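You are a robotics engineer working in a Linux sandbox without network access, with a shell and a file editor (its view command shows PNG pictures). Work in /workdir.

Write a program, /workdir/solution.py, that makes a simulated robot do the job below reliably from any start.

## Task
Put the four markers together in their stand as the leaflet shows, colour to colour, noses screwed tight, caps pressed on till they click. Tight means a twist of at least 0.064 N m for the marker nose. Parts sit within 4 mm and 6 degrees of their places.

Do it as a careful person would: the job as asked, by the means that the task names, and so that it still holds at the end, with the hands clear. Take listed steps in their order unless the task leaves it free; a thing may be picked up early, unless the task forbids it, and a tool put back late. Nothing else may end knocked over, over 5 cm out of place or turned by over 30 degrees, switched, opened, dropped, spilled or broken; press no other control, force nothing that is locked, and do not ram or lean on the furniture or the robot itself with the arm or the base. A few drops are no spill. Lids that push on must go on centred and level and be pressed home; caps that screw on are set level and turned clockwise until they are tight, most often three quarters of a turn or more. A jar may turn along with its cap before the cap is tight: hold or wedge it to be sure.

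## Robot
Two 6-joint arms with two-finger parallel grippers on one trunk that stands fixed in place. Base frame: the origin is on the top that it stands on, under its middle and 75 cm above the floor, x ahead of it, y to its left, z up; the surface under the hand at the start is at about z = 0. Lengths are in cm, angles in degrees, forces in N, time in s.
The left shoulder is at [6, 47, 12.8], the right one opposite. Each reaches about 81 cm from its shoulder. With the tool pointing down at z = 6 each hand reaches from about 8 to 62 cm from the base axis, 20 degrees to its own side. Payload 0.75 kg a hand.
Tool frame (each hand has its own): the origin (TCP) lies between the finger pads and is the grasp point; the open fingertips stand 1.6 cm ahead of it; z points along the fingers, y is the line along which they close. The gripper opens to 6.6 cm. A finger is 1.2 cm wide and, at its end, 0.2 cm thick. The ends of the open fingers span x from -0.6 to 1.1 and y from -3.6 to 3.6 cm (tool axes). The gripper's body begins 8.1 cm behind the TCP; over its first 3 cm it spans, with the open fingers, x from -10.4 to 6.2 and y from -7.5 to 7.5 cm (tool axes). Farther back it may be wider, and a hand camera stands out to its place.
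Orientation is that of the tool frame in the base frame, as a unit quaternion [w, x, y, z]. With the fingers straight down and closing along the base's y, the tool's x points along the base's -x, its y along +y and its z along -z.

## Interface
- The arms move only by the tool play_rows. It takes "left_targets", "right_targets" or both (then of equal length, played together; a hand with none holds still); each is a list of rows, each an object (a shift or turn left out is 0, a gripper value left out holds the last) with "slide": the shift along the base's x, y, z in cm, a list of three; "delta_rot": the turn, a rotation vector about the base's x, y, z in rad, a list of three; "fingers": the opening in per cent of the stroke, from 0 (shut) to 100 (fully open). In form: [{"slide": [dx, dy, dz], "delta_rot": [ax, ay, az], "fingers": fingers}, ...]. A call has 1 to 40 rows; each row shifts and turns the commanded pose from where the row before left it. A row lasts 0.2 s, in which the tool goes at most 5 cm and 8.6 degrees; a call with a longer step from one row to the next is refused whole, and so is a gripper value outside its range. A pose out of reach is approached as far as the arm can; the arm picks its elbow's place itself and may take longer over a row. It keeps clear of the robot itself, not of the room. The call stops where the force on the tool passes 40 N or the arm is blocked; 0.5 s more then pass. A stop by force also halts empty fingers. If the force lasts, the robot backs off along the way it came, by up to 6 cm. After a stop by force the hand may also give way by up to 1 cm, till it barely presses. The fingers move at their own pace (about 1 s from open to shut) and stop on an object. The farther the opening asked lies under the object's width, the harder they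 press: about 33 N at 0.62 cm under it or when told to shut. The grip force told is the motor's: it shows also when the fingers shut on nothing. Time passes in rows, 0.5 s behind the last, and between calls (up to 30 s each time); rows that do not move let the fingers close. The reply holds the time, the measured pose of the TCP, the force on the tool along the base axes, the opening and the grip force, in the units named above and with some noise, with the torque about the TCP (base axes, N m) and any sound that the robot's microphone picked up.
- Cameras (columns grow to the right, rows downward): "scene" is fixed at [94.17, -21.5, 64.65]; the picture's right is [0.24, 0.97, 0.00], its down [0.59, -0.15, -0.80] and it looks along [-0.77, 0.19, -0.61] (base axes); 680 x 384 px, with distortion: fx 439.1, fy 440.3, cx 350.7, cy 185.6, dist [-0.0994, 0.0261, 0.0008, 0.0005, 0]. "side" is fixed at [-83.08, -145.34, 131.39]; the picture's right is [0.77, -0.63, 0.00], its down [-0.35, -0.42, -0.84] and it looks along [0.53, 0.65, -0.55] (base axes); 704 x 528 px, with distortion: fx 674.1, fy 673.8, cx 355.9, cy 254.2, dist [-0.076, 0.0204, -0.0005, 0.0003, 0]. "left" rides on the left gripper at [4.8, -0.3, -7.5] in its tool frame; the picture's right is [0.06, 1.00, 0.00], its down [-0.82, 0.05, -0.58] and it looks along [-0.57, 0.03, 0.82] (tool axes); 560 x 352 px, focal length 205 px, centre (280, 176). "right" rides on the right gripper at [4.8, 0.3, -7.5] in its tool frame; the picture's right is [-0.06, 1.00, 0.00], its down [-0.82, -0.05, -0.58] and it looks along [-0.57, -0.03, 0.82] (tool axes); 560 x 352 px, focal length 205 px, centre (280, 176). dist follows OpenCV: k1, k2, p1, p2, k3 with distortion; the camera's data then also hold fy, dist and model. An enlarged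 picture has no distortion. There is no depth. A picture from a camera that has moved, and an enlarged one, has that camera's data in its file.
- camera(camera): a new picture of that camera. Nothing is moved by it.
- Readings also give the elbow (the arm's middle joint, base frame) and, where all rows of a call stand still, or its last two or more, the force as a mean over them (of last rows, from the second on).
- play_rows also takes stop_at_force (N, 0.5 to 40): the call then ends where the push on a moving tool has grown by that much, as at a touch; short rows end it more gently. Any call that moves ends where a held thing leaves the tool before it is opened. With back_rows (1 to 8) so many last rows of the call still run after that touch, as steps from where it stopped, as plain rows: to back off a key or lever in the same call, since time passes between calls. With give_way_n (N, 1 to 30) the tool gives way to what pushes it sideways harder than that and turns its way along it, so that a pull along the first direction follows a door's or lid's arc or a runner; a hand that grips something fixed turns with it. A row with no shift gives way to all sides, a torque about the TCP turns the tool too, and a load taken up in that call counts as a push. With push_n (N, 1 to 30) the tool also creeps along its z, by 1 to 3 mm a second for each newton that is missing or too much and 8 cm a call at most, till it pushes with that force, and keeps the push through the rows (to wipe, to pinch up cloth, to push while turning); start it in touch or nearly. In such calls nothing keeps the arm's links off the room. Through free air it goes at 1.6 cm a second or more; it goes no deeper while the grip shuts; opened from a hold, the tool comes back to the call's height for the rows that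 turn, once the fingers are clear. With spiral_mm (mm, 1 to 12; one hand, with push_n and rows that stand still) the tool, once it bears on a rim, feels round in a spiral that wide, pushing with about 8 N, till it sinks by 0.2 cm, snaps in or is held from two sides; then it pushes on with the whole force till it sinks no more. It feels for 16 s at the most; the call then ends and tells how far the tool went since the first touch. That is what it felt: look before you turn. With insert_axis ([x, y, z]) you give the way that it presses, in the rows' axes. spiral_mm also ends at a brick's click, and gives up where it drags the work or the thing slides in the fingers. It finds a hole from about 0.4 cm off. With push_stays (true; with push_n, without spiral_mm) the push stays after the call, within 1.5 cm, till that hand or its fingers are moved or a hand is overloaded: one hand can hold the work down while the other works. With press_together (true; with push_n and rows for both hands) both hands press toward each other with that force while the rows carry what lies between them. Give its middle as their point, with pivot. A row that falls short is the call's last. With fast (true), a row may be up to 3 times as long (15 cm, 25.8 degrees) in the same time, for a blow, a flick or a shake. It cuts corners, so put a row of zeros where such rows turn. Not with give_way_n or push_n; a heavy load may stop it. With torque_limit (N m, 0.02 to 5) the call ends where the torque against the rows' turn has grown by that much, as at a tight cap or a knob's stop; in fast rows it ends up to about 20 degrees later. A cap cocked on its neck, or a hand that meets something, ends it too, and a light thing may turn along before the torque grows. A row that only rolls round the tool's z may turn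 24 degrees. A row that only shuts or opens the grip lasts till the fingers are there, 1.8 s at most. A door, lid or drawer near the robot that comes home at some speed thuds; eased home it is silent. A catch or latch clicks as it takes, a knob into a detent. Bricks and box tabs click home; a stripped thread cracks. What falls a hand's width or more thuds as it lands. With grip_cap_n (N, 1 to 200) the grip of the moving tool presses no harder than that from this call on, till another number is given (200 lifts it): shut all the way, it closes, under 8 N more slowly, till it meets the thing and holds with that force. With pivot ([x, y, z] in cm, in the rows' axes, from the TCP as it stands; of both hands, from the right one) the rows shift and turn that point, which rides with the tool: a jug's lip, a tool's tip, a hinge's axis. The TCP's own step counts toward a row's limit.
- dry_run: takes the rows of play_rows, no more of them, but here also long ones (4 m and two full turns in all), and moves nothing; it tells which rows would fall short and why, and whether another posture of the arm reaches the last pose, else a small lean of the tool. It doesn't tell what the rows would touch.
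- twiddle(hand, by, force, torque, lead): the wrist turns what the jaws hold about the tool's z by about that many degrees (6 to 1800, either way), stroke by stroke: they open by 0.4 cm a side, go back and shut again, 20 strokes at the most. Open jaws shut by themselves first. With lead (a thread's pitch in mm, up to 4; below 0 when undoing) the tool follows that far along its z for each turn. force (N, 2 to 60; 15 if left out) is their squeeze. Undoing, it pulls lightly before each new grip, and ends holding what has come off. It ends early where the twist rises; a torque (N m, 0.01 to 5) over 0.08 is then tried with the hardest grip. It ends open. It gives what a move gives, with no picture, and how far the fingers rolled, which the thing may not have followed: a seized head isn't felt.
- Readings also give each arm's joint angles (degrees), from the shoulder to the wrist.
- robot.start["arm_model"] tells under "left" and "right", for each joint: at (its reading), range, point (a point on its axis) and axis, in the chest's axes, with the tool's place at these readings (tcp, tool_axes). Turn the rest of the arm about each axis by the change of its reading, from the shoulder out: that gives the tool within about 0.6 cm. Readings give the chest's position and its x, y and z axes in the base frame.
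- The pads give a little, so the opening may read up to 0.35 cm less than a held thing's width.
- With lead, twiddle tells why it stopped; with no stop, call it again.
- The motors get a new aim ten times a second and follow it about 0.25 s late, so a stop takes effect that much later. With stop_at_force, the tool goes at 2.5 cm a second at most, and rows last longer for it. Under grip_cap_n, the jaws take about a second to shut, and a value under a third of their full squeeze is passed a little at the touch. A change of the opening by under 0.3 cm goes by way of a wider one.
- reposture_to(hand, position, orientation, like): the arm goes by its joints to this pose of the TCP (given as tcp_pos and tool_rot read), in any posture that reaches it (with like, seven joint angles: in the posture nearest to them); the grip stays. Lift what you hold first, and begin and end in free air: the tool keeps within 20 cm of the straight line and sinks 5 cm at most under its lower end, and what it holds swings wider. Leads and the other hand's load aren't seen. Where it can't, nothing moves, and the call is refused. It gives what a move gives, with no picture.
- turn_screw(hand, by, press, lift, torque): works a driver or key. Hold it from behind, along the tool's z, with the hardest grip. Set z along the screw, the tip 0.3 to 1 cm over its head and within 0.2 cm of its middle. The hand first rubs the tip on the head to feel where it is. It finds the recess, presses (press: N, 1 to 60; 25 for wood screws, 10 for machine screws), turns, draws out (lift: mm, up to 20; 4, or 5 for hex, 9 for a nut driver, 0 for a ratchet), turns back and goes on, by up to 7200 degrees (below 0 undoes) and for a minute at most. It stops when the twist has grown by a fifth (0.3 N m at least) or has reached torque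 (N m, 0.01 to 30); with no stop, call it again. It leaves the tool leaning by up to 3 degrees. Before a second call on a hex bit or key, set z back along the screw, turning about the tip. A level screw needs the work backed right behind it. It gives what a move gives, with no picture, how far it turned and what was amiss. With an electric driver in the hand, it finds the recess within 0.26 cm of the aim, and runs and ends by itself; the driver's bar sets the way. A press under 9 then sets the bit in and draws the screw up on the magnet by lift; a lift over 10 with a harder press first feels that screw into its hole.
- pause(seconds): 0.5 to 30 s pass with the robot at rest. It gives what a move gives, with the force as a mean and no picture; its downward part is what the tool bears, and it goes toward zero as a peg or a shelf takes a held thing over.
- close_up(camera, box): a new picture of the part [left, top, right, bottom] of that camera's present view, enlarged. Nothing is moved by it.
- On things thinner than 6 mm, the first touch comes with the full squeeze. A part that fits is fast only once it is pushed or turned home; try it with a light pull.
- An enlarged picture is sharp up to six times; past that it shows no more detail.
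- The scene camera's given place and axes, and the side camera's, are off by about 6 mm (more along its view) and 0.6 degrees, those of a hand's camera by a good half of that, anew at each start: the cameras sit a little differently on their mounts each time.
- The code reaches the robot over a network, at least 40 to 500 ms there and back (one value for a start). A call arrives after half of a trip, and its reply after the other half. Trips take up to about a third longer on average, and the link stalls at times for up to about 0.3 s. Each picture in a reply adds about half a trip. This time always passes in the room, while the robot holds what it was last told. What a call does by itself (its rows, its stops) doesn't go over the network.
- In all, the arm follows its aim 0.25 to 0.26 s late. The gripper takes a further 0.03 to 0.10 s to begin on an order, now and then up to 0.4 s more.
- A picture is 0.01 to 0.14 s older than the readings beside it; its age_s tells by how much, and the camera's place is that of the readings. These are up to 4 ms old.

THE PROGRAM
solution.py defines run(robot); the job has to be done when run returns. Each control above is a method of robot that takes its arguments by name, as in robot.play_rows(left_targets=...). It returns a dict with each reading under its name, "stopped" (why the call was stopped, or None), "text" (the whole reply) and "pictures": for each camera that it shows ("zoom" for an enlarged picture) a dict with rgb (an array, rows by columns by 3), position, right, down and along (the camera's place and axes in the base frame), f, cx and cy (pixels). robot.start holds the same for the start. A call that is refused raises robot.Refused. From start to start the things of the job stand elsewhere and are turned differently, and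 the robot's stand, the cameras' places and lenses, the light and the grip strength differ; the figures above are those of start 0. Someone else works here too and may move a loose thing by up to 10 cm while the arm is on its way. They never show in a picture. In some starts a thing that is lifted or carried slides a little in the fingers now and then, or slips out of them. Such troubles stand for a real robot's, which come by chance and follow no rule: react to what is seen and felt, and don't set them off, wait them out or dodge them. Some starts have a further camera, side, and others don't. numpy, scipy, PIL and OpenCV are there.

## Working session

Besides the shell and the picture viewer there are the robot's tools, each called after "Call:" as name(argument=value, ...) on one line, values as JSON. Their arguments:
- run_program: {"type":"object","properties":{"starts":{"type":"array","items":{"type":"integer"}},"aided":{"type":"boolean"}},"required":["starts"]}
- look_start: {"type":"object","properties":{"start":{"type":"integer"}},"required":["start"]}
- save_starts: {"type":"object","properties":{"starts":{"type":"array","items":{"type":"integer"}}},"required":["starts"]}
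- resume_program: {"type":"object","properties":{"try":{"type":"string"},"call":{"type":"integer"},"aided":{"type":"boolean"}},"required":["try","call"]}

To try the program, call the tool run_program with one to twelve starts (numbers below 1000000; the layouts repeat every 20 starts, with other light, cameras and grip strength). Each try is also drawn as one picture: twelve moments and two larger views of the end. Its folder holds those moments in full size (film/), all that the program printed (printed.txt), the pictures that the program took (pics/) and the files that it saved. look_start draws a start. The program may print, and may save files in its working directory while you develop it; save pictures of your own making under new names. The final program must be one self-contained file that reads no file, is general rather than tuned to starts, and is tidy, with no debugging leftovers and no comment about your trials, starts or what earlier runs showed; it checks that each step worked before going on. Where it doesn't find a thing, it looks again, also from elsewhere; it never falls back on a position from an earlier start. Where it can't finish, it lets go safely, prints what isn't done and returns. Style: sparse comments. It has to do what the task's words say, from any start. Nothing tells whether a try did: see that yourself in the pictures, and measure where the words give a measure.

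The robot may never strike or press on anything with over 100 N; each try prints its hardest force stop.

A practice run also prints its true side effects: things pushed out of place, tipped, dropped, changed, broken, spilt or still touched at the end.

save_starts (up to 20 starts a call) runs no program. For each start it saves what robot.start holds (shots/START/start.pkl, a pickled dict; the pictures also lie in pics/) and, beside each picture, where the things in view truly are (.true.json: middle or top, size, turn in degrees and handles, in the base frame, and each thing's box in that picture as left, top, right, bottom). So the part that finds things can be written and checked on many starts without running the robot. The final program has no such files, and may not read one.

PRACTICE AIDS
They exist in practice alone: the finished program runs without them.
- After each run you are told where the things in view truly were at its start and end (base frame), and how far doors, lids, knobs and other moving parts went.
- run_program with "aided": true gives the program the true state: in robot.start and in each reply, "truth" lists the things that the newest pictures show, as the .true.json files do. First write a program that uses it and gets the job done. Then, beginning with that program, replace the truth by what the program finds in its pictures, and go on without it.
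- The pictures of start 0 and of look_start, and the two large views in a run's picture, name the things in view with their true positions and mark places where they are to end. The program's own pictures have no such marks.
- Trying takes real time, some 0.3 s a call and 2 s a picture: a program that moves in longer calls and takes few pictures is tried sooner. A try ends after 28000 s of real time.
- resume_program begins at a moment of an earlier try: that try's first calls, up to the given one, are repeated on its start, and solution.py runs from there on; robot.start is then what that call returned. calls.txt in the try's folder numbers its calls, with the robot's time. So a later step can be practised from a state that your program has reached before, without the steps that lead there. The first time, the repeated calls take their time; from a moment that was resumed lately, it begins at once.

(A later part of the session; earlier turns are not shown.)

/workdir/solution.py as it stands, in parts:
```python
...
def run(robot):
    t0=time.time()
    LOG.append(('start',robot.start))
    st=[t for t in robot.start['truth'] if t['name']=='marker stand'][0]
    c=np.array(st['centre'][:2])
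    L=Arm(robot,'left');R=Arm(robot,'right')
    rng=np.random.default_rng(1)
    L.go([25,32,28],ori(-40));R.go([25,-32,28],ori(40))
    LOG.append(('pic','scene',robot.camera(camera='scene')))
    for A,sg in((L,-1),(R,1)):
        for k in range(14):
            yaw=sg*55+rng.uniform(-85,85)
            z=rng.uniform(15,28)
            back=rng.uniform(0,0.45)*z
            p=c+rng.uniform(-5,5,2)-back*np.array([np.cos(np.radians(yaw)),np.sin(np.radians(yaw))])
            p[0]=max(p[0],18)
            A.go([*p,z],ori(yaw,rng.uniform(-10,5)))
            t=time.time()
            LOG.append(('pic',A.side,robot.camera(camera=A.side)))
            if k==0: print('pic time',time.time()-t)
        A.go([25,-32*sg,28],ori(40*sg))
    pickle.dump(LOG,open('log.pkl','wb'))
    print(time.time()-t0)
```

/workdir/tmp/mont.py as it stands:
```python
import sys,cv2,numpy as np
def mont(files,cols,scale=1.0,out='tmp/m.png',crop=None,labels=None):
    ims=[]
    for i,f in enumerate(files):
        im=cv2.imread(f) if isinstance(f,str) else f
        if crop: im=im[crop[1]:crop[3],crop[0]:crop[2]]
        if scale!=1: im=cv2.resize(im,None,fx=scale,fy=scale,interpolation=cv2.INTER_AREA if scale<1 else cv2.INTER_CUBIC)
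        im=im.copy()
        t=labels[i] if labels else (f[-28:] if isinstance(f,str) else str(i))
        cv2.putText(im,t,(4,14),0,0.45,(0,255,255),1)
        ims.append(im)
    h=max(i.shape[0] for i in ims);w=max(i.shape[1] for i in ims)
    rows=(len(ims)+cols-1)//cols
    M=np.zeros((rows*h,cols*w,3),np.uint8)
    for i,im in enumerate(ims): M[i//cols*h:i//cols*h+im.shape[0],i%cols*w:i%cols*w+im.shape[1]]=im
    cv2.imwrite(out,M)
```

```bash
cd /workdir; cat > tmp/kin.py <<'E'
import numpy as np,pickle
from scipy.spatial.transform import Rotation as Ro
np.set_printoptions(precision=2,suppress=True,linewidth=170)
def R_of(q): return Ro.from_quat([q[1],q[2],q[3],q[0]]).as_matrix()
IDX=[0,1,3,4,5,6]
class Kin:
    def __init__(s,start,side):
        m=start['arm_model'][side];c=np.array(start['chest position'])
        s.at=np.radians(m['at'])[IDX];s.pt=np.array(m['point'])[IDX]+c;s.ax=np.array(m['axis'])[IDX]
        s.ax/=np.linalg.norm(s.ax,axis=1)[:,None]
        s.tcp=np.array(m['tcp'])+c;s.R0=Ro.from_matrix(np.array(m['tool_axes']).T).as_matrix()
    def fk(s,q):
        R=np.eye(3);t=np.zeros(3);A=[];P=[]
        for i in range(6):
            A.append(R@s.ax[i]);P.append(R@s.pt[i]+t)
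            Q=Ro.from_rotvec(s.ax[i]*(q[i]-s.at[i])).as_matrix()
            t=t+R@(s.pt[i]-Q@s.pt[i]);R=R@Q
        p=R@s.tcp+t;A=np.array(A);P=np.array(P)
        J=np.vstack([np.cross(A,p-P).T,A.T])
        return p,R@s.R0,J
    def ik(s,p,R,q):
        q=q.copy()
        for _ in range(20):
            a,B,J=s.fk(q);e=np.r_[p-a,Ro.from_matrix(R@B.T).as_rotvec()]
            q+=np.linalg.solve(J,e)
            if np.abs(e).max()<1e-7:break
        return q
if __name__=='__main__':
  for run in ['004_start0']:
    LOG=pickle.load(open(f'runs/{run}/log.pkl','rb'))
    st=LOG[0][1];K={s:Kin(st,s) for s in('left','right')};last={}
    for e in LOG:
        if e[0]=='go':
            s=e[1];r=e[4];q=np.radians(r[s+'_joint angles'])[IDX]
            p,R,J=K[s].fk(q)
            pm,Rm=np.array(r[s+'_tcp_pos']),R_of(r[s+'_tool_rot'])
            qc=K[s].ik(e[2],e[3],q)
            F=np.r_[np.array(r[s+'_force'])/100,r[s+'_ft_torque']]
            print(s[0],p-pm,np.degrees(Ro.from_matrix(R@Rm.T).as_rotvec()),'dq',np.degrees(q-last.get(s,q)).round(0).astype(int),'c-q',np.degrees(qc-q),'tau',J.T@F)
            last[s]=q
E
python3 tmp/kin.py; python3 -c "
import pickle
L=pickle.load(open('runs/004_start0/log.pkl','rb'));print(L[4][4]['text'][:900]);print(L[5][2]['text']);print(L[5][2].keys())"
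```

```text
l [-0.03 -0.01 -0.  ] [-0.11 -0.11 -0.05] dq [0 0 0 0 0 0] c-q [ 0.67 -0.6   1.06 -1.   -0.72  0.53] tau [-0.06  0.05 -1.25 -0.09 -0.93 -0.  ]
r [0.01 0.01 0.01] [0.05 0.   0.  ] dq [0 0 0 0 0 0] c-q [ 0.51 -0.49  1.07 -0.71 -0.35  0.16] tau [-0.03 -0.18 -1.31 -0.04 -0.81 -0.  ]
l [-0.01 -0.02 -0.02] [ 0.1   0.08 -0.1 ] dq [ 21  62 -85   0  25  10] c-q [  1.31  14.01 -26.16  -0.7   12.71  -0.61] tau [-0.1   0.01  0.19 -0.05  0.29  0.02]
l [ 0.02  0.03 -0.04] [0.06 0.13 0.04] dq [ 14 -33  68   0 -38  67] c-q [-0.04  6.15 -9.18  0.69  2.58 -1.26] tau [-0.13  0.26 -1.31 -0.05 -1.02 -0.02]
l [-0.02  0.02  0.01] [ 0.04 -0.07  0.04] dq [ -9  17 -35  -1  21 -93] c-q [  1.2   11.74 -20.18  -1.36   8.32  -1.03] tau [0.12 0.77 1.81 0.07 1.29 0.01]
l [ 0.01 -0.02 -0.02] [-0.05  0.05  0.02] dq [ -7 -16  39   5 -27 -29] c-q [ 2.19  4.11 -6.27 -1.41  0.13  0.98] tau [-0.4   0.02 -1.65 -0.15 -1.14 -0.  ]
l [ 0.05 -0.01 -0.  ] [ 0.01 -0.06  0.09] dq [ 19  20 -43 -11  25 146] c-q [   10.91  1256.24 -2568.18   686.14    43.16  -458.38] tau [-0.57  0.63  1.55 -0.13  1.2  -0.04]
l [ 0.   -0.01 -0.01] [ 0.02 -0.04 -0.1 ] dq [-17 -19  46   6 -30 -90] c-q [ 1.6   5.58 -8.79 -0.79  2.84  0.38] tau [-0.29  0.09 -1.49 -0.18 -1.04 -0.  ]
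l [ 0.01  0.03 -0.06] [0.01 0.14 0.09] dq [  0   0 -12   4  16 -81] c-q [ 1.99  5.79 -8.03 -1.39  0.39  0.33] tau [ 0.14  0.36  1.68 -0.    1.03  0.  ]
l [-0.04  0.01 -0.05] [-0.    0.08 -0.11] dq [  7  -3  12  -4 -10 100] c-q [ 1.21  5.87 -8.59 -0.5   2.51  0.23] tau [ 0.06  0.16 -1.14  0.11 -0.85  0.01]
l [-0.    0.   -0.02] [-0.01  0.06  0.04] dq [-14  15 -37   3  23 -88] c-q [  2.23   7.47 -12.31  -1.48   3.35   0.02] tau [-0.07  0.84  1.38 -0.12  0.75  0.  ]
l [ 0.01 -0.03 -0.04] [ 0.01  0.03 -0.04] dq [ -2  -9  33  -4 -21   4] c-q [ 2.62  4.18 -7.08 -1.74  0.8   1.86] tau [-0.02 -0.34 -1.86  0.03 -1.11  0.02]
l [-0.   -0.   -0.03] [-0.01  0.08  0.  ] dq [ 6  0  0 -1  1 20] c-q [ 2.22  6.1  -7.97 -1.4   1.9   1.39] tau [ 0.04 -0.6  -0.57 -0.01 -0.16 -0.04]
l [ 0.01  0.   -0.02] [-0.12 -0.03 -0.02] dq [ -3   9 -29   1  18 -13] c-q [  2.17   7.42 -11.82  -1.6    3.45   0.33] tau [-0.17  0.61  1.54 -0.1   0.98 -0.01]
l [-0.   -0.01 -0.01] [0.02 0.11 0.07] dq [ 24 -10  22  -4 -14 139] c-q [-0.16  6.01 -9.27  0.66  2.74 -1.32] tau [-0.17 -0.06 -0.86 -0.11 -0.57 -0.03]
l [ 0.01  0.01 -0.06] [0.07 0.07 0.04] dq [ -6  -2  -8  10  12 -16] c-q [  0.26   6.57 -10.77   0.84   3.4   -0.59] tau [ 0.1   0.93  0.74 -0.02 -0.05  0.01]
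l [-0.    0.01 -0.02] [ 0.06  0.01 -0.12] dq [-39 -36  33  -5   0 -80] c-q [ 6.27  3.8  -2.04 -1.2  -1.52  4.83] tau [-0.01  0.36 -0.52  0.08 -0.67  0.04]
r [-0.03 -0.01 -0.05] [-0.07  0.05  0.14] dq [ 28  49 -37  -4  -7 -44] c-q [ 0.48 -0.19  0.34 -0.97 -1.33  0.31] tau [-0.15  0.67  1.85  0.05  1.17  0.05]
r [-0.01  0.02 -0.  ] [ 0.03  0.02 -0.05] dq [ 4  0  0  3  1 27] c-q [ 0.44 -1.19 -0.59 -1.05 -0.07  0.72] tau [ 0.16  0.89  0.16 -0.01 -0.44  0.01]
r [-0. -0. -0.] [-0.02  0.02 -0.01] dq [ -1  21 -48   3  24  63] c-q [-10913.46  -1751.07   4433.87 -51931.66    571.91  36214.03] tau [0.23 0.19 0.55 0.   0.81 0.02]
r [ 0.01 -0.05 -0.03] [-0.11  0.02  0.01] dq [  -5  -25   46   -9  -19 -136] c-q [  0.06  10.7  -23.89  -0.32  12.2   35.3 ] tau [-0.01 -0.47 -1.79 -0.07 -1.23  0.03]
r [-0.03 -0.02 -0.  ] [ 0.06 -0.08  0.1 ] dq [  4  -2  12   8 -15 -17] c-q [ -0.06   7.26 -17.59  -0.26   9.6   36.83] tau [-0.3   0.46 -0.5  -0.18 -0.67  0.01]
r [ 0.04 -0.03  0.05] [ 0.01 -0.06 -0.05] dq [  0   8 -12  -3   6  51] c-q [ -0.21  12.17 -25.84   0.58  13.64  36.23] tau [0.08 0.49 1.51 0.13 1.08 0.03]
r [ 0.   -0.01  0.01] [-0.01 -0.02  0.08] dq [  0 -14   6   1  11  19] c-q [ -0.53   8.28 -18.36   0.97   9.2   36.64] tau [ 0.16 -0.06 -1.73  0.01 -1.45 -0.01]
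r [ 0.01 -0.02  0.01] [0.08 0.07 0.  ] dq [  2  10  -2   2 -12  84] c-q [ -0.52   8.18 -18.18   0.78   8.02  36.34] tau [ 0.38  0.33  1.72  0.18  1.34 -0.02]
r [-0.04  0.   -0.01] [-0.04  0.08  0.07] dq [ -16    8  -27    4   16 -162] c-q [ -21.94  523.4  -684.64   53.17  170.43  -52.2 ] tau [ 0.37  0.82  1.71  0.1   1.39 -0.01]
r [-0.03  0.01 -0.03] [0.01 0.07 0.07] dq [13 -3 12 -8 -1 59] c-q [  -0.33 -292.86  582.21   -2.19 -290.18   31.73] tau [-0.13  0.23 -0.41 -0.02 -0.62 -0.05]
r [ 0.01 -0.01 -0.04] [-0.11  0.09  0.01] dq [ -2  10 -25   3  16  30] c-q [  -0.62 -347.3   693.84    1.34 -347.22   37.28] tau [-0.2   0.67  1.38 -0.14  1.37  0.07]
r [ 0.01 -0.01  0.  ] [ 0.1   0.04 -0.02] dq [ -7 -14  36   1 -30 -84] c-q [  0.42   9.87 -22.98  -0.05  12.07  37.04] tau [-0.11 -0.03 -1.65 -0.13 -1.36 -0.02]
r [ 0.03 -0.05  0.03] [-0.01 -0.05 -0.09] dq [  9   3  -7  -6   3 140] c-q [ -0.54  12.45 -26.58   0.72  12.29  35.34] tau [-0.02  0.92  1.69  0.14  1.03  0.02]
r [ 0.   -0.02  0.01] [ 0.13  0.06 -0.02] dq [  1 -16  19   4  -6 -73] c-q [ -0.86   7.27 -16.38   1.19   8.09  35.69] tau [ 0.01 -0.1  -1.64 -0.04 -1.25 -0.01]
r [-0.02 -0.   -0.02] [ 0.05  0.06 -0.06] dq [-32 -41  35   0   9   4] c-q [ 2.51  6.31 -8.73  0.99  2.45 39.66] tau [-0.05 -0.07 -1.05 -0.04 -0.65  0.02]
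clock: 8.1
left_tcp_pos: [30.8, 5.26, 27.51]
left_tool_rot: [-0.026, 0.433, 0.901, 0.007]
left_force: [-1.3, 2.5, -1.4]
left_ft_torque: [-0.21, -0.14, 0.02]
left_width: 6.59
left_gripper_force: 0.0
left_joint angles: [58.9, 41.5, 0.0, 16.0, 1.2, 125.6, 8.1]
left_elbow: [18.84, 26.2, 31.6]
left hand out of reach, approached as far as the arm can: row 10 (row 10: joint 5 at its end (1 is at the shoulder); short by 0.4 cm and 0.0 degrees)
right_tcp_pos: [25.15, -31.84, 28.33]
right_tool_rot: [0.0, -0.34, 0.94, 0.006]
right_force: [2.4, 2.4, 1.8]
right_ft_torque: [0.07, -0.09, 0.0]
right_width: 6.62
right_gripper_force: 0.0
right_joint angles: [37.8, -20.9, 0.0, 100.6, 0.8, 100.2, -1.9]
right_elbow: [1.91, -49.99, 42.93]
left joints allow a turn about the tool's z of: [180.0, -160.0]
chest position: [-0.0, -0.01, 12.79]
chest axes: [[1.0, 0.0, 0.0], [0.0, 1.0, 0.0], [0.0, 0.0, 1.0]]
taken
dict_keys(['stopped', 'text', 'taken', 'truth', 'pictures'])
```

```bash
cd /workdir; cat > tmp/pnp.py <<'E'
import numpy as np,pickle,cv2,sys
from scipy.spatial.transform import Rotation as Ro
from scipy.optimize import least_squares
from scipy.ndimage import map_coordinates,gaussian_filter
sys.path.insert(0,'tmp')
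from kin import *
from mont import mont
class Cam:
    def __init__(s,p):
        s.C=np.array(p['position'],float);s.R=Ro.from_matrix(np.array([p['right'],p['down'],p['along']]).T).as_matrix()
        s.f=p['f'];s.fy=p.get('fy',s.f);s.c=np.array([p['cx'],p['cy']]);s.k=p.get('dist');s.rgb=p['rgb']
    def proj(s,X,d=None):
        C,R=s.C,s.R
        if d is not None: C=C+d[:3];R=Ro.from_rotvec(d[3:6]).as_matrix()@R
        Y=(X-C)@R;u=Y[...,:2]/Y[...,2:]
        return u*[s.f,s.fy]+s.c-0.5
    def move(s,d): s.C=s.C+d[:3];s.R=Ro.from_rotvec(d[3:6]).as_matrix()@s.R
def model(g,c,yaw):
    sp,off,ro,ri,hl,hw=g
    P=[];T=[];K=[]
    a=np.linspace(0,2*np.pi,36,endpoint=False)
    for i in range(4):
        for r,k in((ro,0),(ri,1)):
            P.append(np.c_[(i-1.5)*sp+r*np.cos(a),off+r*np.sin(a)]);T.append(np.c_[-np.sin(a),np.cos(a)]);K+=[k]*len(a)
    for sg in(-1,1):
        x=np.linspace(-0.97,0.97,40);P.append(np.c_[x*hl,0*x+sg*hw]);T.append(np.c_[0*x+1,0*x]);K+=[2]*40
        x=np.linspace(-0.9,0.9,14);P.append(np.c_[0*x+sg*hl,x*hw]);T.append(np.c_[0*x,0*x+1]);K+=[2]*14
    P=np.vstack(P);T=np.vstack(T);Q=Ro.from_euler('z',yaw,degrees=True).as_matrix()
    return np.c_[P,0*P[:,0]+3.7]@Q.T+[*c,0],np.c_[T,0*T[:,0]]@Q.T,np.array(K)
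def edges(img,u,n,w):
    s=np.arange(-w-1,w+1.01,0.5)
    U=u[:,None]+s[None,:,None]*n[:,None]
    v=np.stack([map_coordinates(img[...,k],[U[...,1],U[...,0]],order=1,mode='nearest') for k in range(3)],-1)
    g=np.linalg.norm(v[:,2:]-v[:,:-2],axis=-1);s=s[1:-1]
    j=np.clip(np.argmax(g*np.exp(-0.5*(s/(w*0.8))**2),1),1,len(s)-2);i=np.arange(len(u))
    a,b,c=g[i,j-1],g[i,j],g[i,j+1]
    ok=(b>=a)&(b>=c)&(b>4)&(u[:,0]>3)&(u[:,1]>3)&(u[:,0]<img.shape[1]-4)&(u[:,1]<img.shape[0]-4)&(v.sum(-1).min(1)>45)
    return s[j]+0.25*(a-c)/np.minimum(a-2*b+c,-1e-6),ok
def coarse(cam,g,c,yaw,img):
    sp,off=g[:2];Q=Ro.from_euler('z',yaw,degrees=True).as_matrix()
    a=np.linspace(0,2*np.pi,16,endpoint=False)
    def ring(i,r): return np.c_[(i-1.5)*sp+r*np.cos(a),off+r*np.sin(a),0*a+3.7]@Q.T+[*c,0]
    A=np.vstack([ring(i,1.8) for i in range(4)]);B=np.vstack([ring(i,2.7) for i in range(4)])
    mn=img.min(-1)
    ds=np.array([[0,0,0,x,y,z] for x in np.arange(-8,8.1,1) for y in np.arange(-8,8.1,1) for z in np.arange(-6,6.1,2)])*np.pi/180
    sc=[]
    for d in ds:
        ua,ub=cam.proj(A,d),cam.proj(B,d)
        va=map_coordinates(mn,ua.T[::-1],order=0,cval=-1);vb=map_coordinates(mn,ub.T[::-1],order=0,cval=-1)
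        sc.append(np.sum(np.where((va>=0)&(vb>=0),np.clip((vb-va)/(vb+va+20),-.2,.2),0)))
    cam.move(ds[np.argmax(sc)])
def fit(cam,g,c,yaw):
    img=gaussian_filter(cam.rgb.astype(np.float32),(0.6,0.6,0))
    coarse(cam,g,c,yaw,img)
    P,T,K=model(g,c,yaw)
    for w in(6,4,3,2,2):
        u=cam.proj(P);t=cam.proj(P+0.01*T)-u;t/=np.linalg.norm(t,axis=1)[:,None];n=np.c_[-t[:,1],t[:,0]]
        o,ok=edges(img,u,n,w);ok&=(K!=1)
        e=u+o[:,None]*n
        r=least_squares(lambda d:np.r_[((cam.proj(P[ok],d)-e[ok])*n[ok]).sum(1),d[:3]*0.5],np.zeros(6),loss='cauchy',f_scale=w/5,x_scale=[1,1,1,.05,.05,.05])
        cam.move(r.x)
    return e,n,ok,np.median(np.abs(r.fun)),(np.abs(r.fun)<0.6).sum()
if __name__=='__main__':
  g=[6.6,0.6,2.2,1.35,13.5,4.0]
  out=[]
  for run in ['004_start0','004_start7','004_start5']:
    LOG=pickle.load(open(f'runs/{run}/log.pkl','rb'))
    st=LOG[0][1];t=[t for t in st['truth'] if t['name']=='marker stand'][0];c,yaw=t['centre'][:2],t['yaw']
    K={s:Kin(st,s) for s in('left','right')};ims=[]
    for e in LOG:
        if e[0]=='go': r=e[4]
        if e[0]=='pic' and e[1]!='scene':
            s=e[1];cam=Cam(e[2]['pictures'][s]);C0,R0=cam.C,cam.R
            E,n,ok,med,cnt=fit(cam,g,c,yaw)
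            pm,Rm=np.array(r[s+'_tcp_pos']),R_of(r[s+'_tool_rot']);q=np.radians(r[s+'_joint angles'])[IDX]
            D=cam.R@R0.T;pt=cam.C+D@(pm-C0);w=Ro.from_matrix(D).as_rotvec()
            dq=np.linalg.solve(K[s].fk(q)[2],np.r_[pt-pm,w])
            print(s[0],'%.2f %3d'%(med,cnt),np.degrees(q).round().astype(int),'dp',pt-pm,'w',np.degrees(w),'wt',np.degrees(Rm.T@w),'dq',np.degrees(dq))
            out.append(dict(run=run,side=s,cam=cam,E=E,n=n,ok=ok,cnt=cnt,med=med,q=q,c=c,yaw=yaw,pm=pm,Rm=Rm,pt=pt,Rt=D@Rm,kin=K[s],r=r,C0=C0,R0=R0))
            im=cam.rgb[...,::-1].copy()
            for u in cam.proj(model(g,c,yaw)[0]):
                if abs(u).max()<1e4: cv2.circle(im,tuple(int(x) for x in u.round()),1,(0,255,255),-1)
            ims.append(im)
    mont(ims[::3],3,1,f'tmp/{run}.png')
  pickle.dump(out,open('tmp/pnp.pkl','wb'))
E
time python3 tmp/pnp.py | head -58
```

```text
l 0.15 174 [ 59  42  16   1 126   8] dp [ 0.43  0.38 -0.38] w [1.33 1.46 1.68] wt [ 0.4   1.93 -1.68] dq [-0.91  5.32 -9.49  0.83  6.04  1.33]
l 0.16 122 [73  9 84  1 88 75] dp [ 0.01  0.63 -0.53] w [1.   0.38 1.83] wt [-0.98  0.37 -1.85] dq [-0.32 -0.41  1.58  0.1  -0.13  1.5 ]
l 0.18 188 [ 64  26  49   0 110 -18] dp [-0.25  0.31 -0.33] w [ 1.25 -0.5   1.88] wt [-0.54  1.13 -1.94] dq [ 0.47 -0.52  1.55 -0.88 -0.12  2.12]
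l 0.14 199 [ 57   9  87   5  82 -48] dp [ 0.1   0.31 -0.29] w [1.07 0.8  2.05] wt [ 0.88  0.76 -2.15] dq [-0.38  0.44 -0.05  0.04  0.8   1.74]
l 0.18 178 [ 76  30  44  -6 107  99] dp [ 0.05  0.5  -0.37] w [0.99 0.66 1.91] wt [-1.35  0.19 -1.78] dq [-0.37 -0.41  1.43  0.44  0.26  1.64]
l 0.13 151 [60 10 90  0 77  9] dp [-0.07  0.33 -0.39] w [1.22 0.11 2.29] wt [-0.81  0.99 -2.26] dq [ 0.17  0.23  0.39 -0.68  0.47  2.58]
l 0.18 150 [ 59  11  78   4  92 -72] dp [ 0.37  0.16 -0.19] w [1.43 1.45 1.93] wt [ 1.92  0.03 -2.05] dq [-0.82  1.4  -1.53  0.54  2.02  1.27]
l 0.20 150 [66  7 90  0 82 28] dp [-0.1   0.44 -0.53] w [ 1.23 -0.16  2.06] wt [-1.1   0.63 -2.05] dq [ 0.22 -0.01  1.04 -0.68  0.05  2.37]
l 0.19 197 [ 52  23  53   3 105 -60] dp [ 0.53  0.14 -0.42] w [1.11 1.86 1.84] wt [ 2.07  0.23 -1.94] dq [-0.97  2.11 -2.48  0.86  2.33  1.21]
l 0.20 188 [ 50  14  86  -1  84 -56] dp [ 0.13  0.28 -0.23] w [1.   0.54 1.98] wt [ 0.9   0.71 -1.98] dq [-0.34  0.6  -0.36 -0.12  0.9   1.66]
l 0.14 198 [ 56  14  86  -2  85 -37] dp [ 0.2   0.33 -0.21] w [1.17 0.72 2.08] wt [ 0.94  1.09 -2.03] dq [-0.52  0.73 -0.56  0.06  1.25  1.51]
l 0.16 207 [ 53  23  57  -1 103 -49] dp [ 0.4   0.11 -0.26] w [1.37 1.32 1.83] wt [ 1.65  1.   -1.79] dq [-0.61  1.96 -2.53  0.29  2.47  1.25]
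l 0.13 153 [76 12 79 -4 89 90] dp [ 0.04  0.31 -0.45] w [1.49 0.43 2.35] wt [-1.73  0.1  -2.22] dq [-0.19  0.65 -0.05  0.08  1.11  2.08]
l 0.18 127 [ 71  11  70   6 102  74] dp [-0.02  0.79 -0.51] w [0.88 0.49 1.53] wt [-0.72  0.49 -1.61] dq [-0.46 -1.17  2.65  0.22 -0.6   1.05]
r 0.10 206 [ 66  28  64  -3  93 -46] dp [ 0.38 -0.28 -0.05] w [-0.08  2.6   0.44] wt [-2.4  -0.84 -0.69] dq [-1.47  0.7  -1.05  2.16  1.41 -2.05]
r 0.15 214 [ 69  28  63   0  94 -19] dp [-0.08 -0.28 -0.21] w [-0.07  0.56  0.41] wt [-0.52  0.11 -0.46] dq [-0.21 -0.46  1.16  0.44 -0.44 -0.63]
r 0.08 216 [ 68  49  16   3 118  44] dp [-0.29 -0.38 -0.2 ] w [ 0.06 -0.19  1.1 ] wt [ 0.09 -0.19 -1.09] dq [  0.22 -12.82  25.79  -0.58 -13.04  -1.75]
r 0.13 165 [ 63  24  62  -6  99 -92] dp [ 0.54 -0.24 -0.18] w [0.1  3.17 0.52] wt [-1.23 -2.83 -0.9 ] dq [-1.88  1.17 -1.63  2.65  1.59 -2.4 ]
r 0.18 168 [  67   22   74    2   84 -109] dp [ 0.37 -0.12 -0.02] w [-0.23  2.82  0.39] wt [-0.44 -2.8  -0.37] dq [-1.54  1.05 -1.56  2.51  1.88 -2.16]
r 0.13 141 [ 67  30  62  -2  90 -58] dp [ 0.48 -0.24 -0.05] w [-0.11  3.02  0.42] wt [-2.5  -1.65 -0.6 ] dq [-1.69  0.96 -1.54  2.63  1.77 -2.29]
r 0.11 168 [ 68  16  68  -1 101 -39] dp [-0.41 -0.25 -0.26] w [-0.01  0.12  0.65] wt [-0.06  0.   -0.66] dq [ 0.35 -0.87  1.78  0.09 -0.86 -0.28]
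r 0.11 184 [70 26 67  1 89 44] dp [-0.12 -0.35 -0.19] w [-0.01  0.66  0.42] wt [-0.26  0.59 -0.44] dq [-0.25 -0.62  1.38  0.59 -0.52 -0.71]
r 0.13 207 [  53   34   40    4  105 -117] dp [ 0.38 -0.17 -0.17] w [0.24 2.1  0.91] wt [-0.12 -2.15 -0.8 ] dq [-1.19  1.59 -2.36  1.96  1.94 -1.42]
r 0.09 162 [ 66  32  52  -4 104 -59] dp [ 0.25 -0.22 -0.05] w [-0.18  2.03  0.64] wt [-1.69 -0.92 -0.94] dq [-1.02  0.63 -0.94  1.56  1.21 -1.59]
r 0.12 223 [ 65  41  27   0 121 -29] dp [ 0.26 -0.31 -0.03] w [0.11 1.71 1.02] wt [-1.56 -0.13 -1.24] dq [-0.96  0.15 -0.15  1.5   0.63 -1.43]
r 0.15 212 [  58   27   63    1   91 -113] dp [ 0.33 -0.19 -0.23] w [0.23 2.52 0.47] wt [-0.2  -2.52 -0.48] dq [-1.36  1.01 -1.16  2.22  1.35 -1.8 ]
r 0.11 172 [67 30 56 -5 94 28] dp [-0.25 -0.32 -0.17] w [-0.31 -0.04  0.49] wt [ 0.25  0.12 -0.51] dq [ 0.18 -0.85  1.77 -0.16 -0.67 -0.26]
r 0.10 180 [ 67  14  75   0  88 -46] dp [-0.6  -0.18 -0.32] w [-0.24 -0.77  0.57] wt [ 0.6   0.49 -0.61] dq [ 1.   -0.91  1.91 -0.83 -1.08  0.43]
l 0.17 193 [ 55  41  15   1 126   7] dp [-1.13  0.5   0.09] w [-1.44  0.36 -2.03] wt [ 1.13 -0.82  2.1 ] dq [  0.32 -28.3   55.48   0.87 -28.12  -1.73]
l 0.20  82 [68  8 85  0 88 73] dp [-0.86  0.65 -0.59] w [-2.14  2.95 -0.07] wt [1.91 3.1  0.13] dq [-0.96 -2.35  4.27  3.52 -2.82 -1.24]
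l 0.18 198 [ 60  25  49   0 109 -20] dp [-0.67  0.44 -0.06] w [-1.49  1.92 -0.92] wt [ 2.11 -1.11  1.04] dq [-0.57 -2.46  4.12  2.46 -1.97 -0.82]
l 0.17 168 [ 52   9  87   6  82 -50] dp [-0.32  0.25  0.12] w [-2.08  2.1   0.71] wt [ 1.59 -2.47 -0.76] dq [-1.3  -1.03  1.37  2.98 -0.59 -0.97]
l 0.24 186 [ 73  27  47  -6 106  98] dp [-0.79  0.07 -0.31] w [-0.68  3.52 -0.66] wt [-0.94  3.45  0.72] dq [-0.6  -0.72  1.56  3.71 -0.46 -0.24]
l 0.17 174 [55 10 90  0 76  7] dp [-0.56  0.47 -0.14] w [-1.9   2.38  0.88] wt [ 2.98  0.15 -1.1 ] dq [-1.2  -1.42  2.24  3.15 -1.01 -0.85]
l 0.20 135 [ 54  11  76   5  93 -74] dp [-0.14 -0.08  0.31] w [-1.43  2.73  0.16] wt [ 1.22 -2.83 -0.14] dq [-1.23  0.29 -0.82  3.04  1.05 -0.88]
l 0.15 150 [62  7 90  0 82 26] dp [-0.67  0.47 -0.42] w [-1.82  2.71  0.48] wt [ 3.04  1.16 -0.57] dq [-1.12 -1.49  2.78  3.3  -1.59 -1.03]
l 0.18 205 [ 48  25  49   4 107 -62] dp [0.26 0.26 0.24] w [-2.22  3.03 -1.08] wt [ 2.13 -3.1   1.09] dq [-2.05  0.56 -1.19  3.9   1.18 -1.95]
l 0.13 174 [ 45  15  83   0  85 -59] dp [-0.22  0.33  0.18] w [-2.4   2.02  0.67] wt [ 1.41 -2.85 -0.49] dq [-1.56 -0.99  1.07  3.08 -0.36 -1.33]
l 0.23 196 [ 51  15  85  -2  85 -39] dp [-0.22  0.41  0.1 ] w [-2.03  2.97  0.86] wt [ 3.03 -2.04 -0.54] dq [-1.81 -0.69  0.76  3.5   0.19 -1.56]
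l 0.22 208 [ 48  24  55   0 104 -51] dp [0.18 0.41 0.04] w [-2.35  3.34 -0.68] wt [ 2.9  -2.83  0.86] dq [-2.19 -0.05  0.    4.04  0.49 -2.11]
l 0.13 122 [73 11 80 -6 89 89] dp [-0.85  0.26 -0.17] w [-0.88  4.12  0.38] wt [-0.33  4.2  -0.34] dq [-1.   -0.69  1.01  4.2   0.01 -0.71]
l 0.22  90 [ 67  10  72   5 101  73] dp [-1.02  0.6  -0.45] w [-2.32  2.91 -0.75] wt [1.99 3.08 1.01] dq [-0.75 -2.9   5.01  3.53 -3.02 -1.23]
r 0.12 194 [ 55  22  73  -3  89 -56] dp [ 0.7   1.02 -0.87] w [-3.84 -5.42  1.03] wt [ 3.75  5.55 -0.54] dq [ 2.87  2.8  -2.47 -6.49 -0.14  2.42]
r 0.13 182 [ 59  21  74  -1  90 -29] dp [ 0.76  0.96 -1.11] w [-3.25 -6.27  0.9 ] wt [ 6.44  3.03 -0.34] dq [ 2.87  2.42 -1.57 -6.87 -1.24  2.51]
r 0.12 202 [ 59  48  14   3 120  66] dp [ 0.19  0.18 -1.42] w [-2.62 -5.91 -2.66] wt [ 1.85 -6.11  2.83] dq [  2.31 -24.67  51.96  -7.99 -28.12  -0.  ]
r 0.14 218 [ 53  27  54  -6 104 -72] dp [ 0.66  1.17 -0.86] w [-4.21 -4.7  -0.36] wt [1.51 6.08 0.85] dq [ 2.77  3.67 -3.94 -6.21  0.94  2.06]
r 0.13 139 [ 56  23  70   2  90 -89] dp [ 0.77  0.95 -1.04] w [-3.79 -3.2   0.71] wt [-1.33  4.81 -0.47] dq [ 1.88  3.86 -4.16 -4.71  1.65  1.44]
r 0.13 158 [ 57  30  59  -1  94 -37] dp [ 0.48  1.1  -1.03] w [-3.74 -6.63  0.34] wt [6.31 4.28 0.11] dq [ 3.24  2.6  -2.36 -7.43 -0.63  2.82]
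r 0.20 225 [ 56  16  65  -1 104 -20] dp [ 0.83  1.03 -1.03] w [-3.56 -5.92 -0.45] wt [6.53 2.03 1.07] dq [ 2.96  2.41 -1.53 -6.75 -1.17  2.39]
r 0.15 187 [60 24 67  1 90 65] dp [ 0.95  0.3  -1.1 ] w [-3.05 -6.66  0.56] wt [ 2.43 -6.91 -0.5 ] dq [ 2.24  1.15  0.18 -7.27 -2.09  1.79]
r 0.13 213 [ 46  45  18   5 118 -80] dp [ 0.19  1.26 -1.57] w [-4.54 -2.95 -2.59] wt [-0.23  5.3   2.8 ] dq [  2.81   8.5  -13.45  -5.58   5.9    3.34]
r 0.15 184 [ 58  32  51  -4 106 -23] dp [ 0.58  1.1  -1.03] w [-3.5  -6.56 -0.28] wt [6.92 2.35 1.4 ] dq [ 2.98  2.7  -2.35 -7.1  -0.68  2.46]
r 0.16 190 [ 56  41  24   0 123   8] dp [ 0.29  0.99 -1.19] w [-3.23 -6.07 -2.37] wt [ 6.29 -1.5   3.34] dq [ 2.82  1.83 -1.02 -7.16 -1.45  2.26]
r 0.15 211 [ 49  29  58   2  95 -77] dp [ 0.55  1.03 -1.12] w [-4.33 -4.28  0.09] wt [0.83 6.03 0.1 ] dq [ 2.73  3.2  -3.27 -6.    0.5   2.32]
r 0.15  94 [58 28 58 -4 93 64] dp [1.61 1.35 0.15] w [-6.99 -2.74 -1.22] wt [ 6.79 -3.36  0.69] dq [  1.66   9.29 -15.4   -6.12  10.79   1.62]
r 0.17 203 [ 58  13  74   1  90 -11] dp [ 0.8   1.03 -1.03] w [-3.42 -6.3   0.23] wt [ 7.09  0.92 -0.58] dq [ 3.18  2.28 -1.35 -7.29 -1.47  2.59]
l 0.10 232 [ 61  41  17   1 121  12] dp [ 0.26  1.8  -1.23] w [5.26 2.75 0.92] wt [-1.31  5.77 -1.03] dq [-1.21 -1.99  6.52 -0.15  1.42 -0.34]
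l 0.09 109 [75 11 81  0 88 79] dp [1.06 1.3  0.22] w [2.85 0.1  0.62] wt [-2.85 -0.08 -0.64] dq [-1.57 -0.05 -0.32 -0.66  3.16 -0.91]
real	0m55.879s
user	0m53.100s
sys	0m0.814s
```

View /workdir/tmp/004_start0.png

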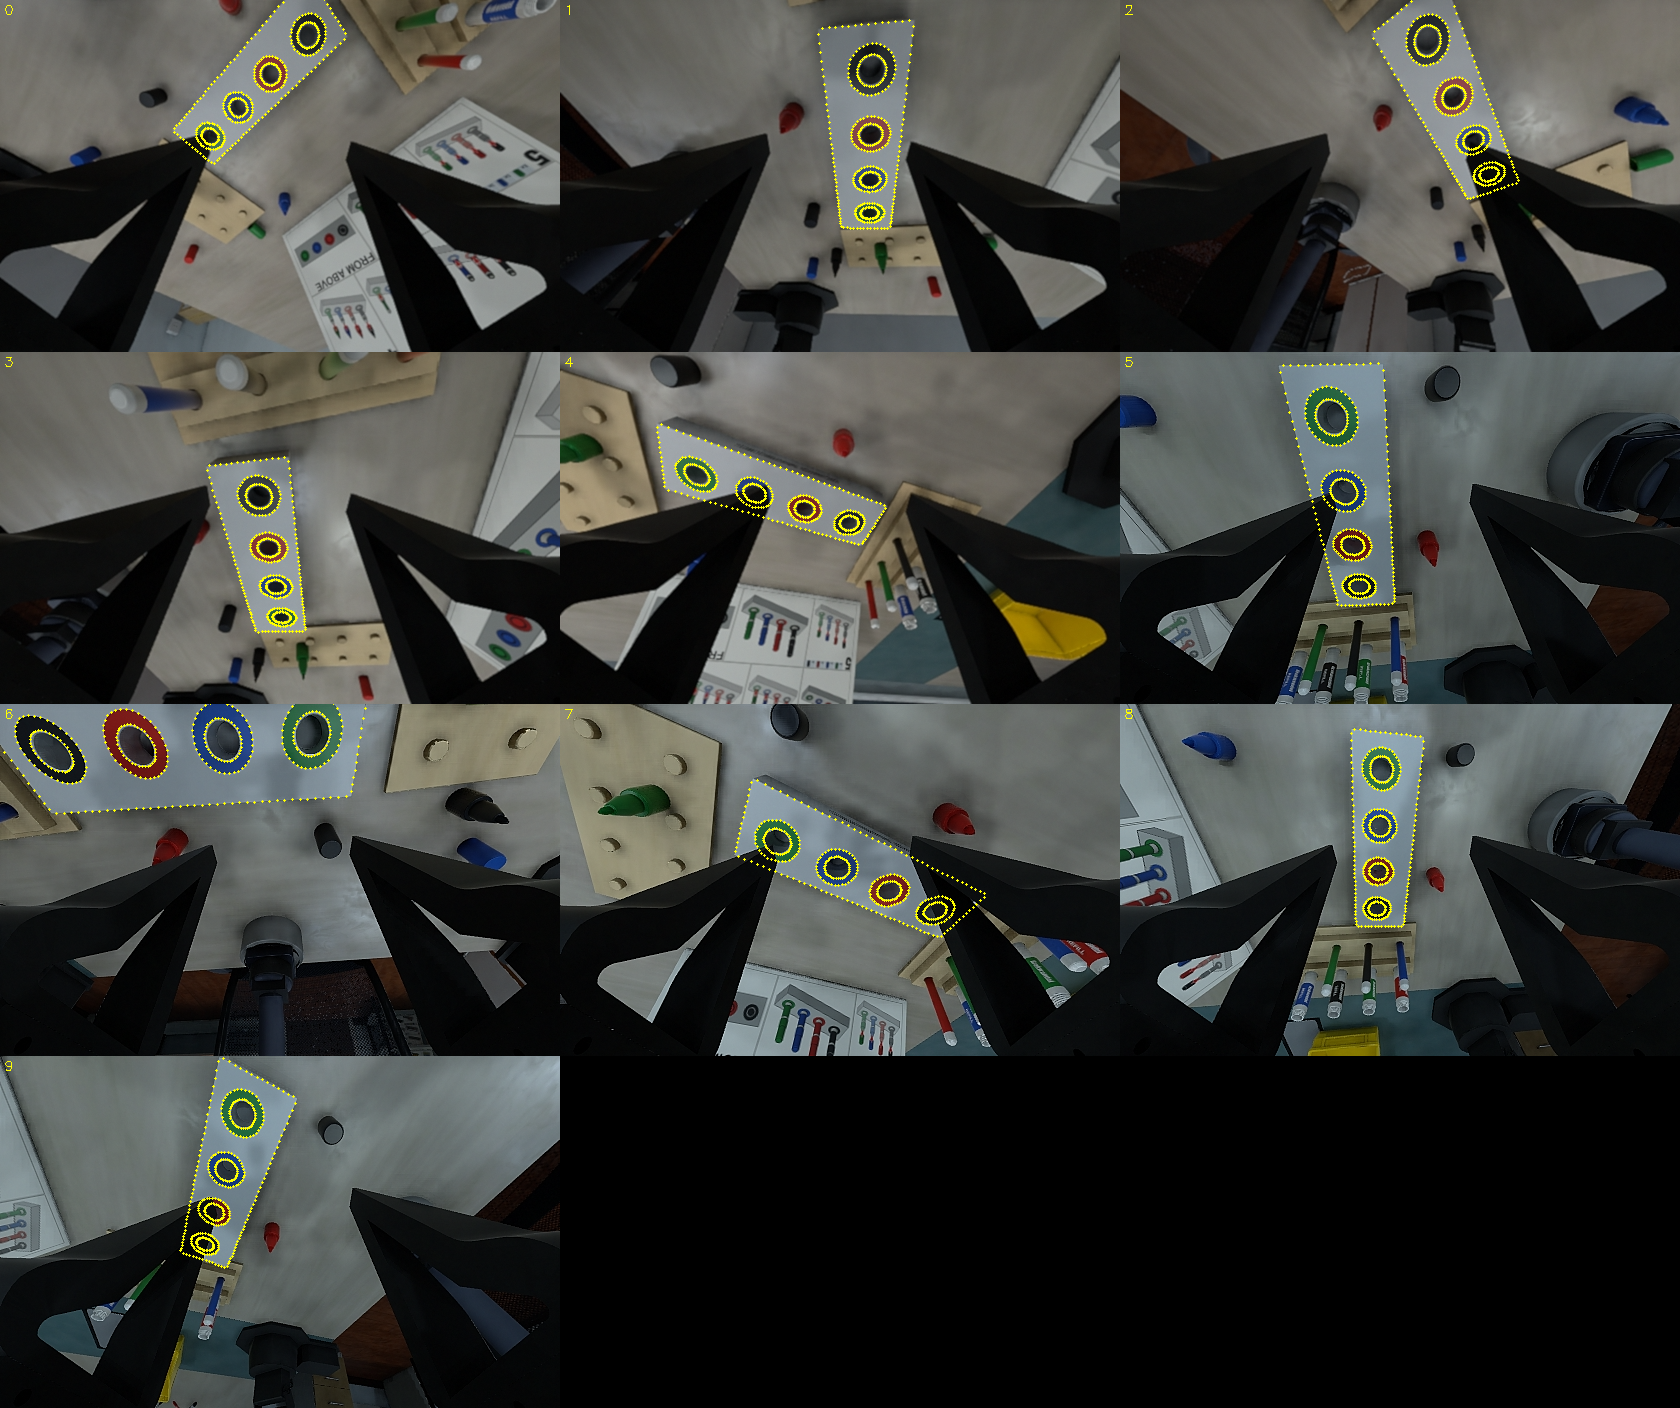

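```bash
cd /workdir; cat > tmp/ba.py <<'E'
import sys;sys.path.insert(0,'tmp')
from pnp import *
import __main__;__main__.Cam=Cam;__main__.Kin=Kin
from scipy.sparse import lil_matrix
D=pickle.load(open('tmp/pnp.pkl','rb'))
g=np.array([6.6,0.6,2.2,1.35,13.5,4.0])
np.set_printoptions(precision=3)
def lin(d,g):
    cam=d['cam'];img=d.setdefault('img',gaussian_filter(cam.rgb.astype(np.float32),(0.6,0.6,0)))
    P,T,K=model(g,d['c'],d['yaw'])
    u=cam.proj(P);t=cam.proj(P+0.01*T)-u;t/=np.linalg.norm(t,axis=1)[:,None];n=np.c_[-t[:,1],t[:,0]]
    o,ok=edges(img,u,n,2.5);ok&=K!=1
    Jc=np.array([((cam.proj(P,np.eye(6)[i]*1e-4)-u)*n).sum(1)/1e-4 for i in range(6)]).T
    Jg=np.array([((cam.proj(model(g+np.eye(6)[i]*1e-4,d['c'],d['yaw'])[0])-u)*n).sum(1)/1e-4 for i in range(6)]).T
    Jb=np.c_[K==0,K==2].astype(float)
    return o[ok],Jc[ok],Jg[ok],K[ok]
D=[d for d in D if d['cnt']>120]
for it in range(12):
    H=np.zeros((6,6));b=np.zeros(6);S=[];res=[]
    for d in D:
        o,Jc,Jg,K=lin(d,g);w=1/(1+(o/0.3)**2);res.append(np.median(np.abs(o)))
        A=np.linalg.inv(Jc.T@(w[:,None]*Jc));B=Jc.T@(w[:,None]*Jg);bc=Jc.T@(w*o)
        H+=Jg.T@(w[:,None]*Jg)-B.T@A@B;b+=Jg.T@(w*o)-B.T@A@bc;S.append((A,B,bc))
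    H+=np.diag([0,0,0,1e9,1e9,0]);dg=np.linalg.solve(H,b)*1.5;g+=dg
    for d,(A,B,bc) in zip(D,S): d['cam'].move(A@(bc*1.5-B@dg));d['cov']=A*0.2**2
    print(g,np.median(res))
for d in D: d.pop('img')
pickle.dump(D,open('tmp/pnp2.pkl','wb'))
np.set_printoptions(precision=2)
for d in D[:30]:
    cam=d['cam'];Dm=cam.R@d['R0'].T;pt=cam.C+Dm@(d['pm']-d['C0']);w=Ro.from_matrix(Dm).as_rotvec()
    print(d['side'][0],d['cnt'],np.degrees(d['q']).round().astype(int),'dp',pt-d['pm'],'w',np.degrees(w),'sd',np.degrees(np.sqrt(np.diag(d['cov'])[3:])))
E
time python3 tmp/ba.py
```

```text
[ 6.619  0.594  2.164  1.35  13.5    3.989] 0.1512180045247078
[ 6.617  0.595  2.165  1.35  13.5    3.991] 0.1045924723148346
[ 6.617  0.595  2.165  1.35  13.5    3.991] 0.10366456024348736
[ 6.617  0.595  2.165  1.35  13.5    3.991] 0.10307031311094761
[ 6.617  0.595  2.165  1.35  13.5    3.991] 0.1028408445417881
[ 6.617  0.595  2.165  1.35  13.5    3.991] 0.10299352928996086
[ 6.617  0.595  2.165  1.35  13.5    3.991] 0.10303498432040215
[ 6.617  0.595  2.165  1.35  13.5    3.991] 0.10270531661808491
[ 6.617  0.595  2.165  1.35  13.5    3.991] 0.10263251513242722
[ 6.617  0.595  2.165  1.35  13.5    3.991] 0.10309547372162342
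[ 6.617  0.595  2.165  1.35  13.5    3.991] 0.10214005410671234
[ 6.617  0.595  2.165  1.35  13.5    3.991] 0.10351544432342052
l 174 [ 59  42  16   1 126   8] dp [ 0.28  0.32 -0.37] w [1.41 1.11 1.7 ] sd [0.1  0.37 0.02]
l 122 [73  9 84  1 88 75] dp [ 0.07  0.45 -0.42] w [1.37 0.71 2.04] sd [0.08 0.11 0.05]
l 188 [ 64  26  49   0 110 -18] dp [ 0.14  0.3  -0.31] w [1.29 0.51 1.85] sd [0.08 0.32 0.02]
l 199 [ 57   9  87   5  82 -48] dp [ 0.06  0.35 -0.4 ] w [0.82 0.64 2.01] sd [0.04 0.19 0.02]
l 178 [ 76  30  44  -6 107  99] dp [ 0.12  0.36 -0.4 ] w [1.27 0.8  1.99] sd [0.07 0.12 0.04]
l 151 [60 10 90  0 77  9] dp [ 0.04  0.37 -0.41] w [1.06 0.58 2.16] sd [0.05 0.16 0.02]
l 150 [ 59  11  78   4  92 -72] dp [ 0.16  0.28 -0.32] w [1.03 0.83 1.95] sd [0.1  0.31 0.02]
l 150 [66  7 90  0 82 28] dp [ 0.07  0.45 -0.42] w [1.23 0.61 2.05] sd [0.07 0.13 0.04]
l 197 [ 52  23  53   3 105 -60] dp [ 0.39  0.22 -0.43] w [0.9  1.52 1.85] sd [0.07 0.19 0.03]
l 188 [ 50  14  86  -1  84 -56] dp [ 0.12  0.31 -0.37] w [0.75 0.69 2.07] sd [0.04 0.13 0.02]
l 198 [ 56  14  86  -2  85 -37] dp [ 0.17  0.37 -0.32] w [0.92 0.68 2.1 ] sd [0.04 0.16 0.02]
l 207 [ 53  23  57  -1 103 -49] dp [ 0.25  0.23 -0.32] w [1.04 0.97 1.88] sd [0.06 0.18 0.02]
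l 153 [76 12 79 -4 89 90] dp [ 0.16  0.48 -0.42] w [1.19 0.76 2.1 ] sd [0.06 0.08 0.04]
l 127 [ 71  11  70   6 102  74] dp [ 0.14  0.52 -0.34] w [1.39 1.01 1.7 ] sd [0.13 0.16 0.06]
r 206 [ 66  28  64  -3  93 -46] dp [ 0.28 -0.31 -0.11] w [0.04 2.15 0.47] sd [0.04 0.18 0.02]
r 214 [ 69  28  63   0  94 -19] dp [ 0.09 -0.32 -0.16] w [0.09 1.32 0.49] sd [0.04 0.15 0.02]
r 216 [ 68  49  16   3 118  44] dp [ 0.13 -0.42 -0.07] w [0.21 1.25 1.1 ] sd [0.06 0.16 0.02]
r 165 [ 63  24  62  -6  99 -92] dp [ 0.36 -0.25 -0.21] w [0.14 2.62 0.53] sd [0.1  0.22 0.02]
r 168 [  67   22   74    2   84 -109] dp [ 0.26 -0.12 -0.06] w [-0.22  2.35  0.44] sd [0.03 0.12 0.02]
r 141 [ 67  30  62  -2  90 -58] dp [ 0.34 -0.29 -0.09] w [0.04 2.32 0.43] sd [0.07 0.25 0.02]
r 168 [ 68  16  68  -1 101 -39] dp [-0.21 -0.31 -0.3 ] w [0.22 0.67 0.65] sd [0.07 0.36 0.03]
r 184 [70 26 67  1 89 44] dp [-0.   -0.41 -0.14] w [0.23 1.23 0.53] sd [0.06 0.12 0.03]
r 207 [  53   34   40    4  105 -117] dp [ 0.17 -0.19 -0.08] w [0.24 1.48 0.87] sd [0.07 0.12 0.04]
r 162 [ 66  32  52  -4 104 -59] dp [ 0.28 -0.31 -0.13] w [0.13 2.18 0.57] sd [0.06 0.26 0.02]
r 223 [ 65  41  27   0 121 -29] dp [ 0.26 -0.41 -0.1 ] w [0.4  1.71 1.  ] sd [0.06 0.27 0.02]
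r 212 [  58   27   63    1   91 -113] dp [ 0.17 -0.2  -0.19] w [0.23 1.92 0.44] sd [0.04 0.1  0.02]
r 172 [67 30 56 -5 94 28] dp [ 0.09 -0.43 -0.15] w [0.09 1.34 0.6 ] sd [0.08 0.23 0.03]
r 180 [ 67  14  75   0  88 -46] dp [-0.24 -0.23 -0.29] w [-0.03  0.36  0.55] sd [0.06 0.34 0.02]
l 193 [ 55  41  15   1 126   7] dp [-0.56  0.6   0.07] w [-1.68  1.66 -2.08] sd [0.08 0.35 0.03]
l 198 [ 60  25  49   0 109 -20] dp [-0.4   0.49 -0.07] w [-1.65  2.61 -0.94] sd [0.08 0.27 0.03]
real	0m25.099s
user	0m24.055s
sys	0m0.665s
```

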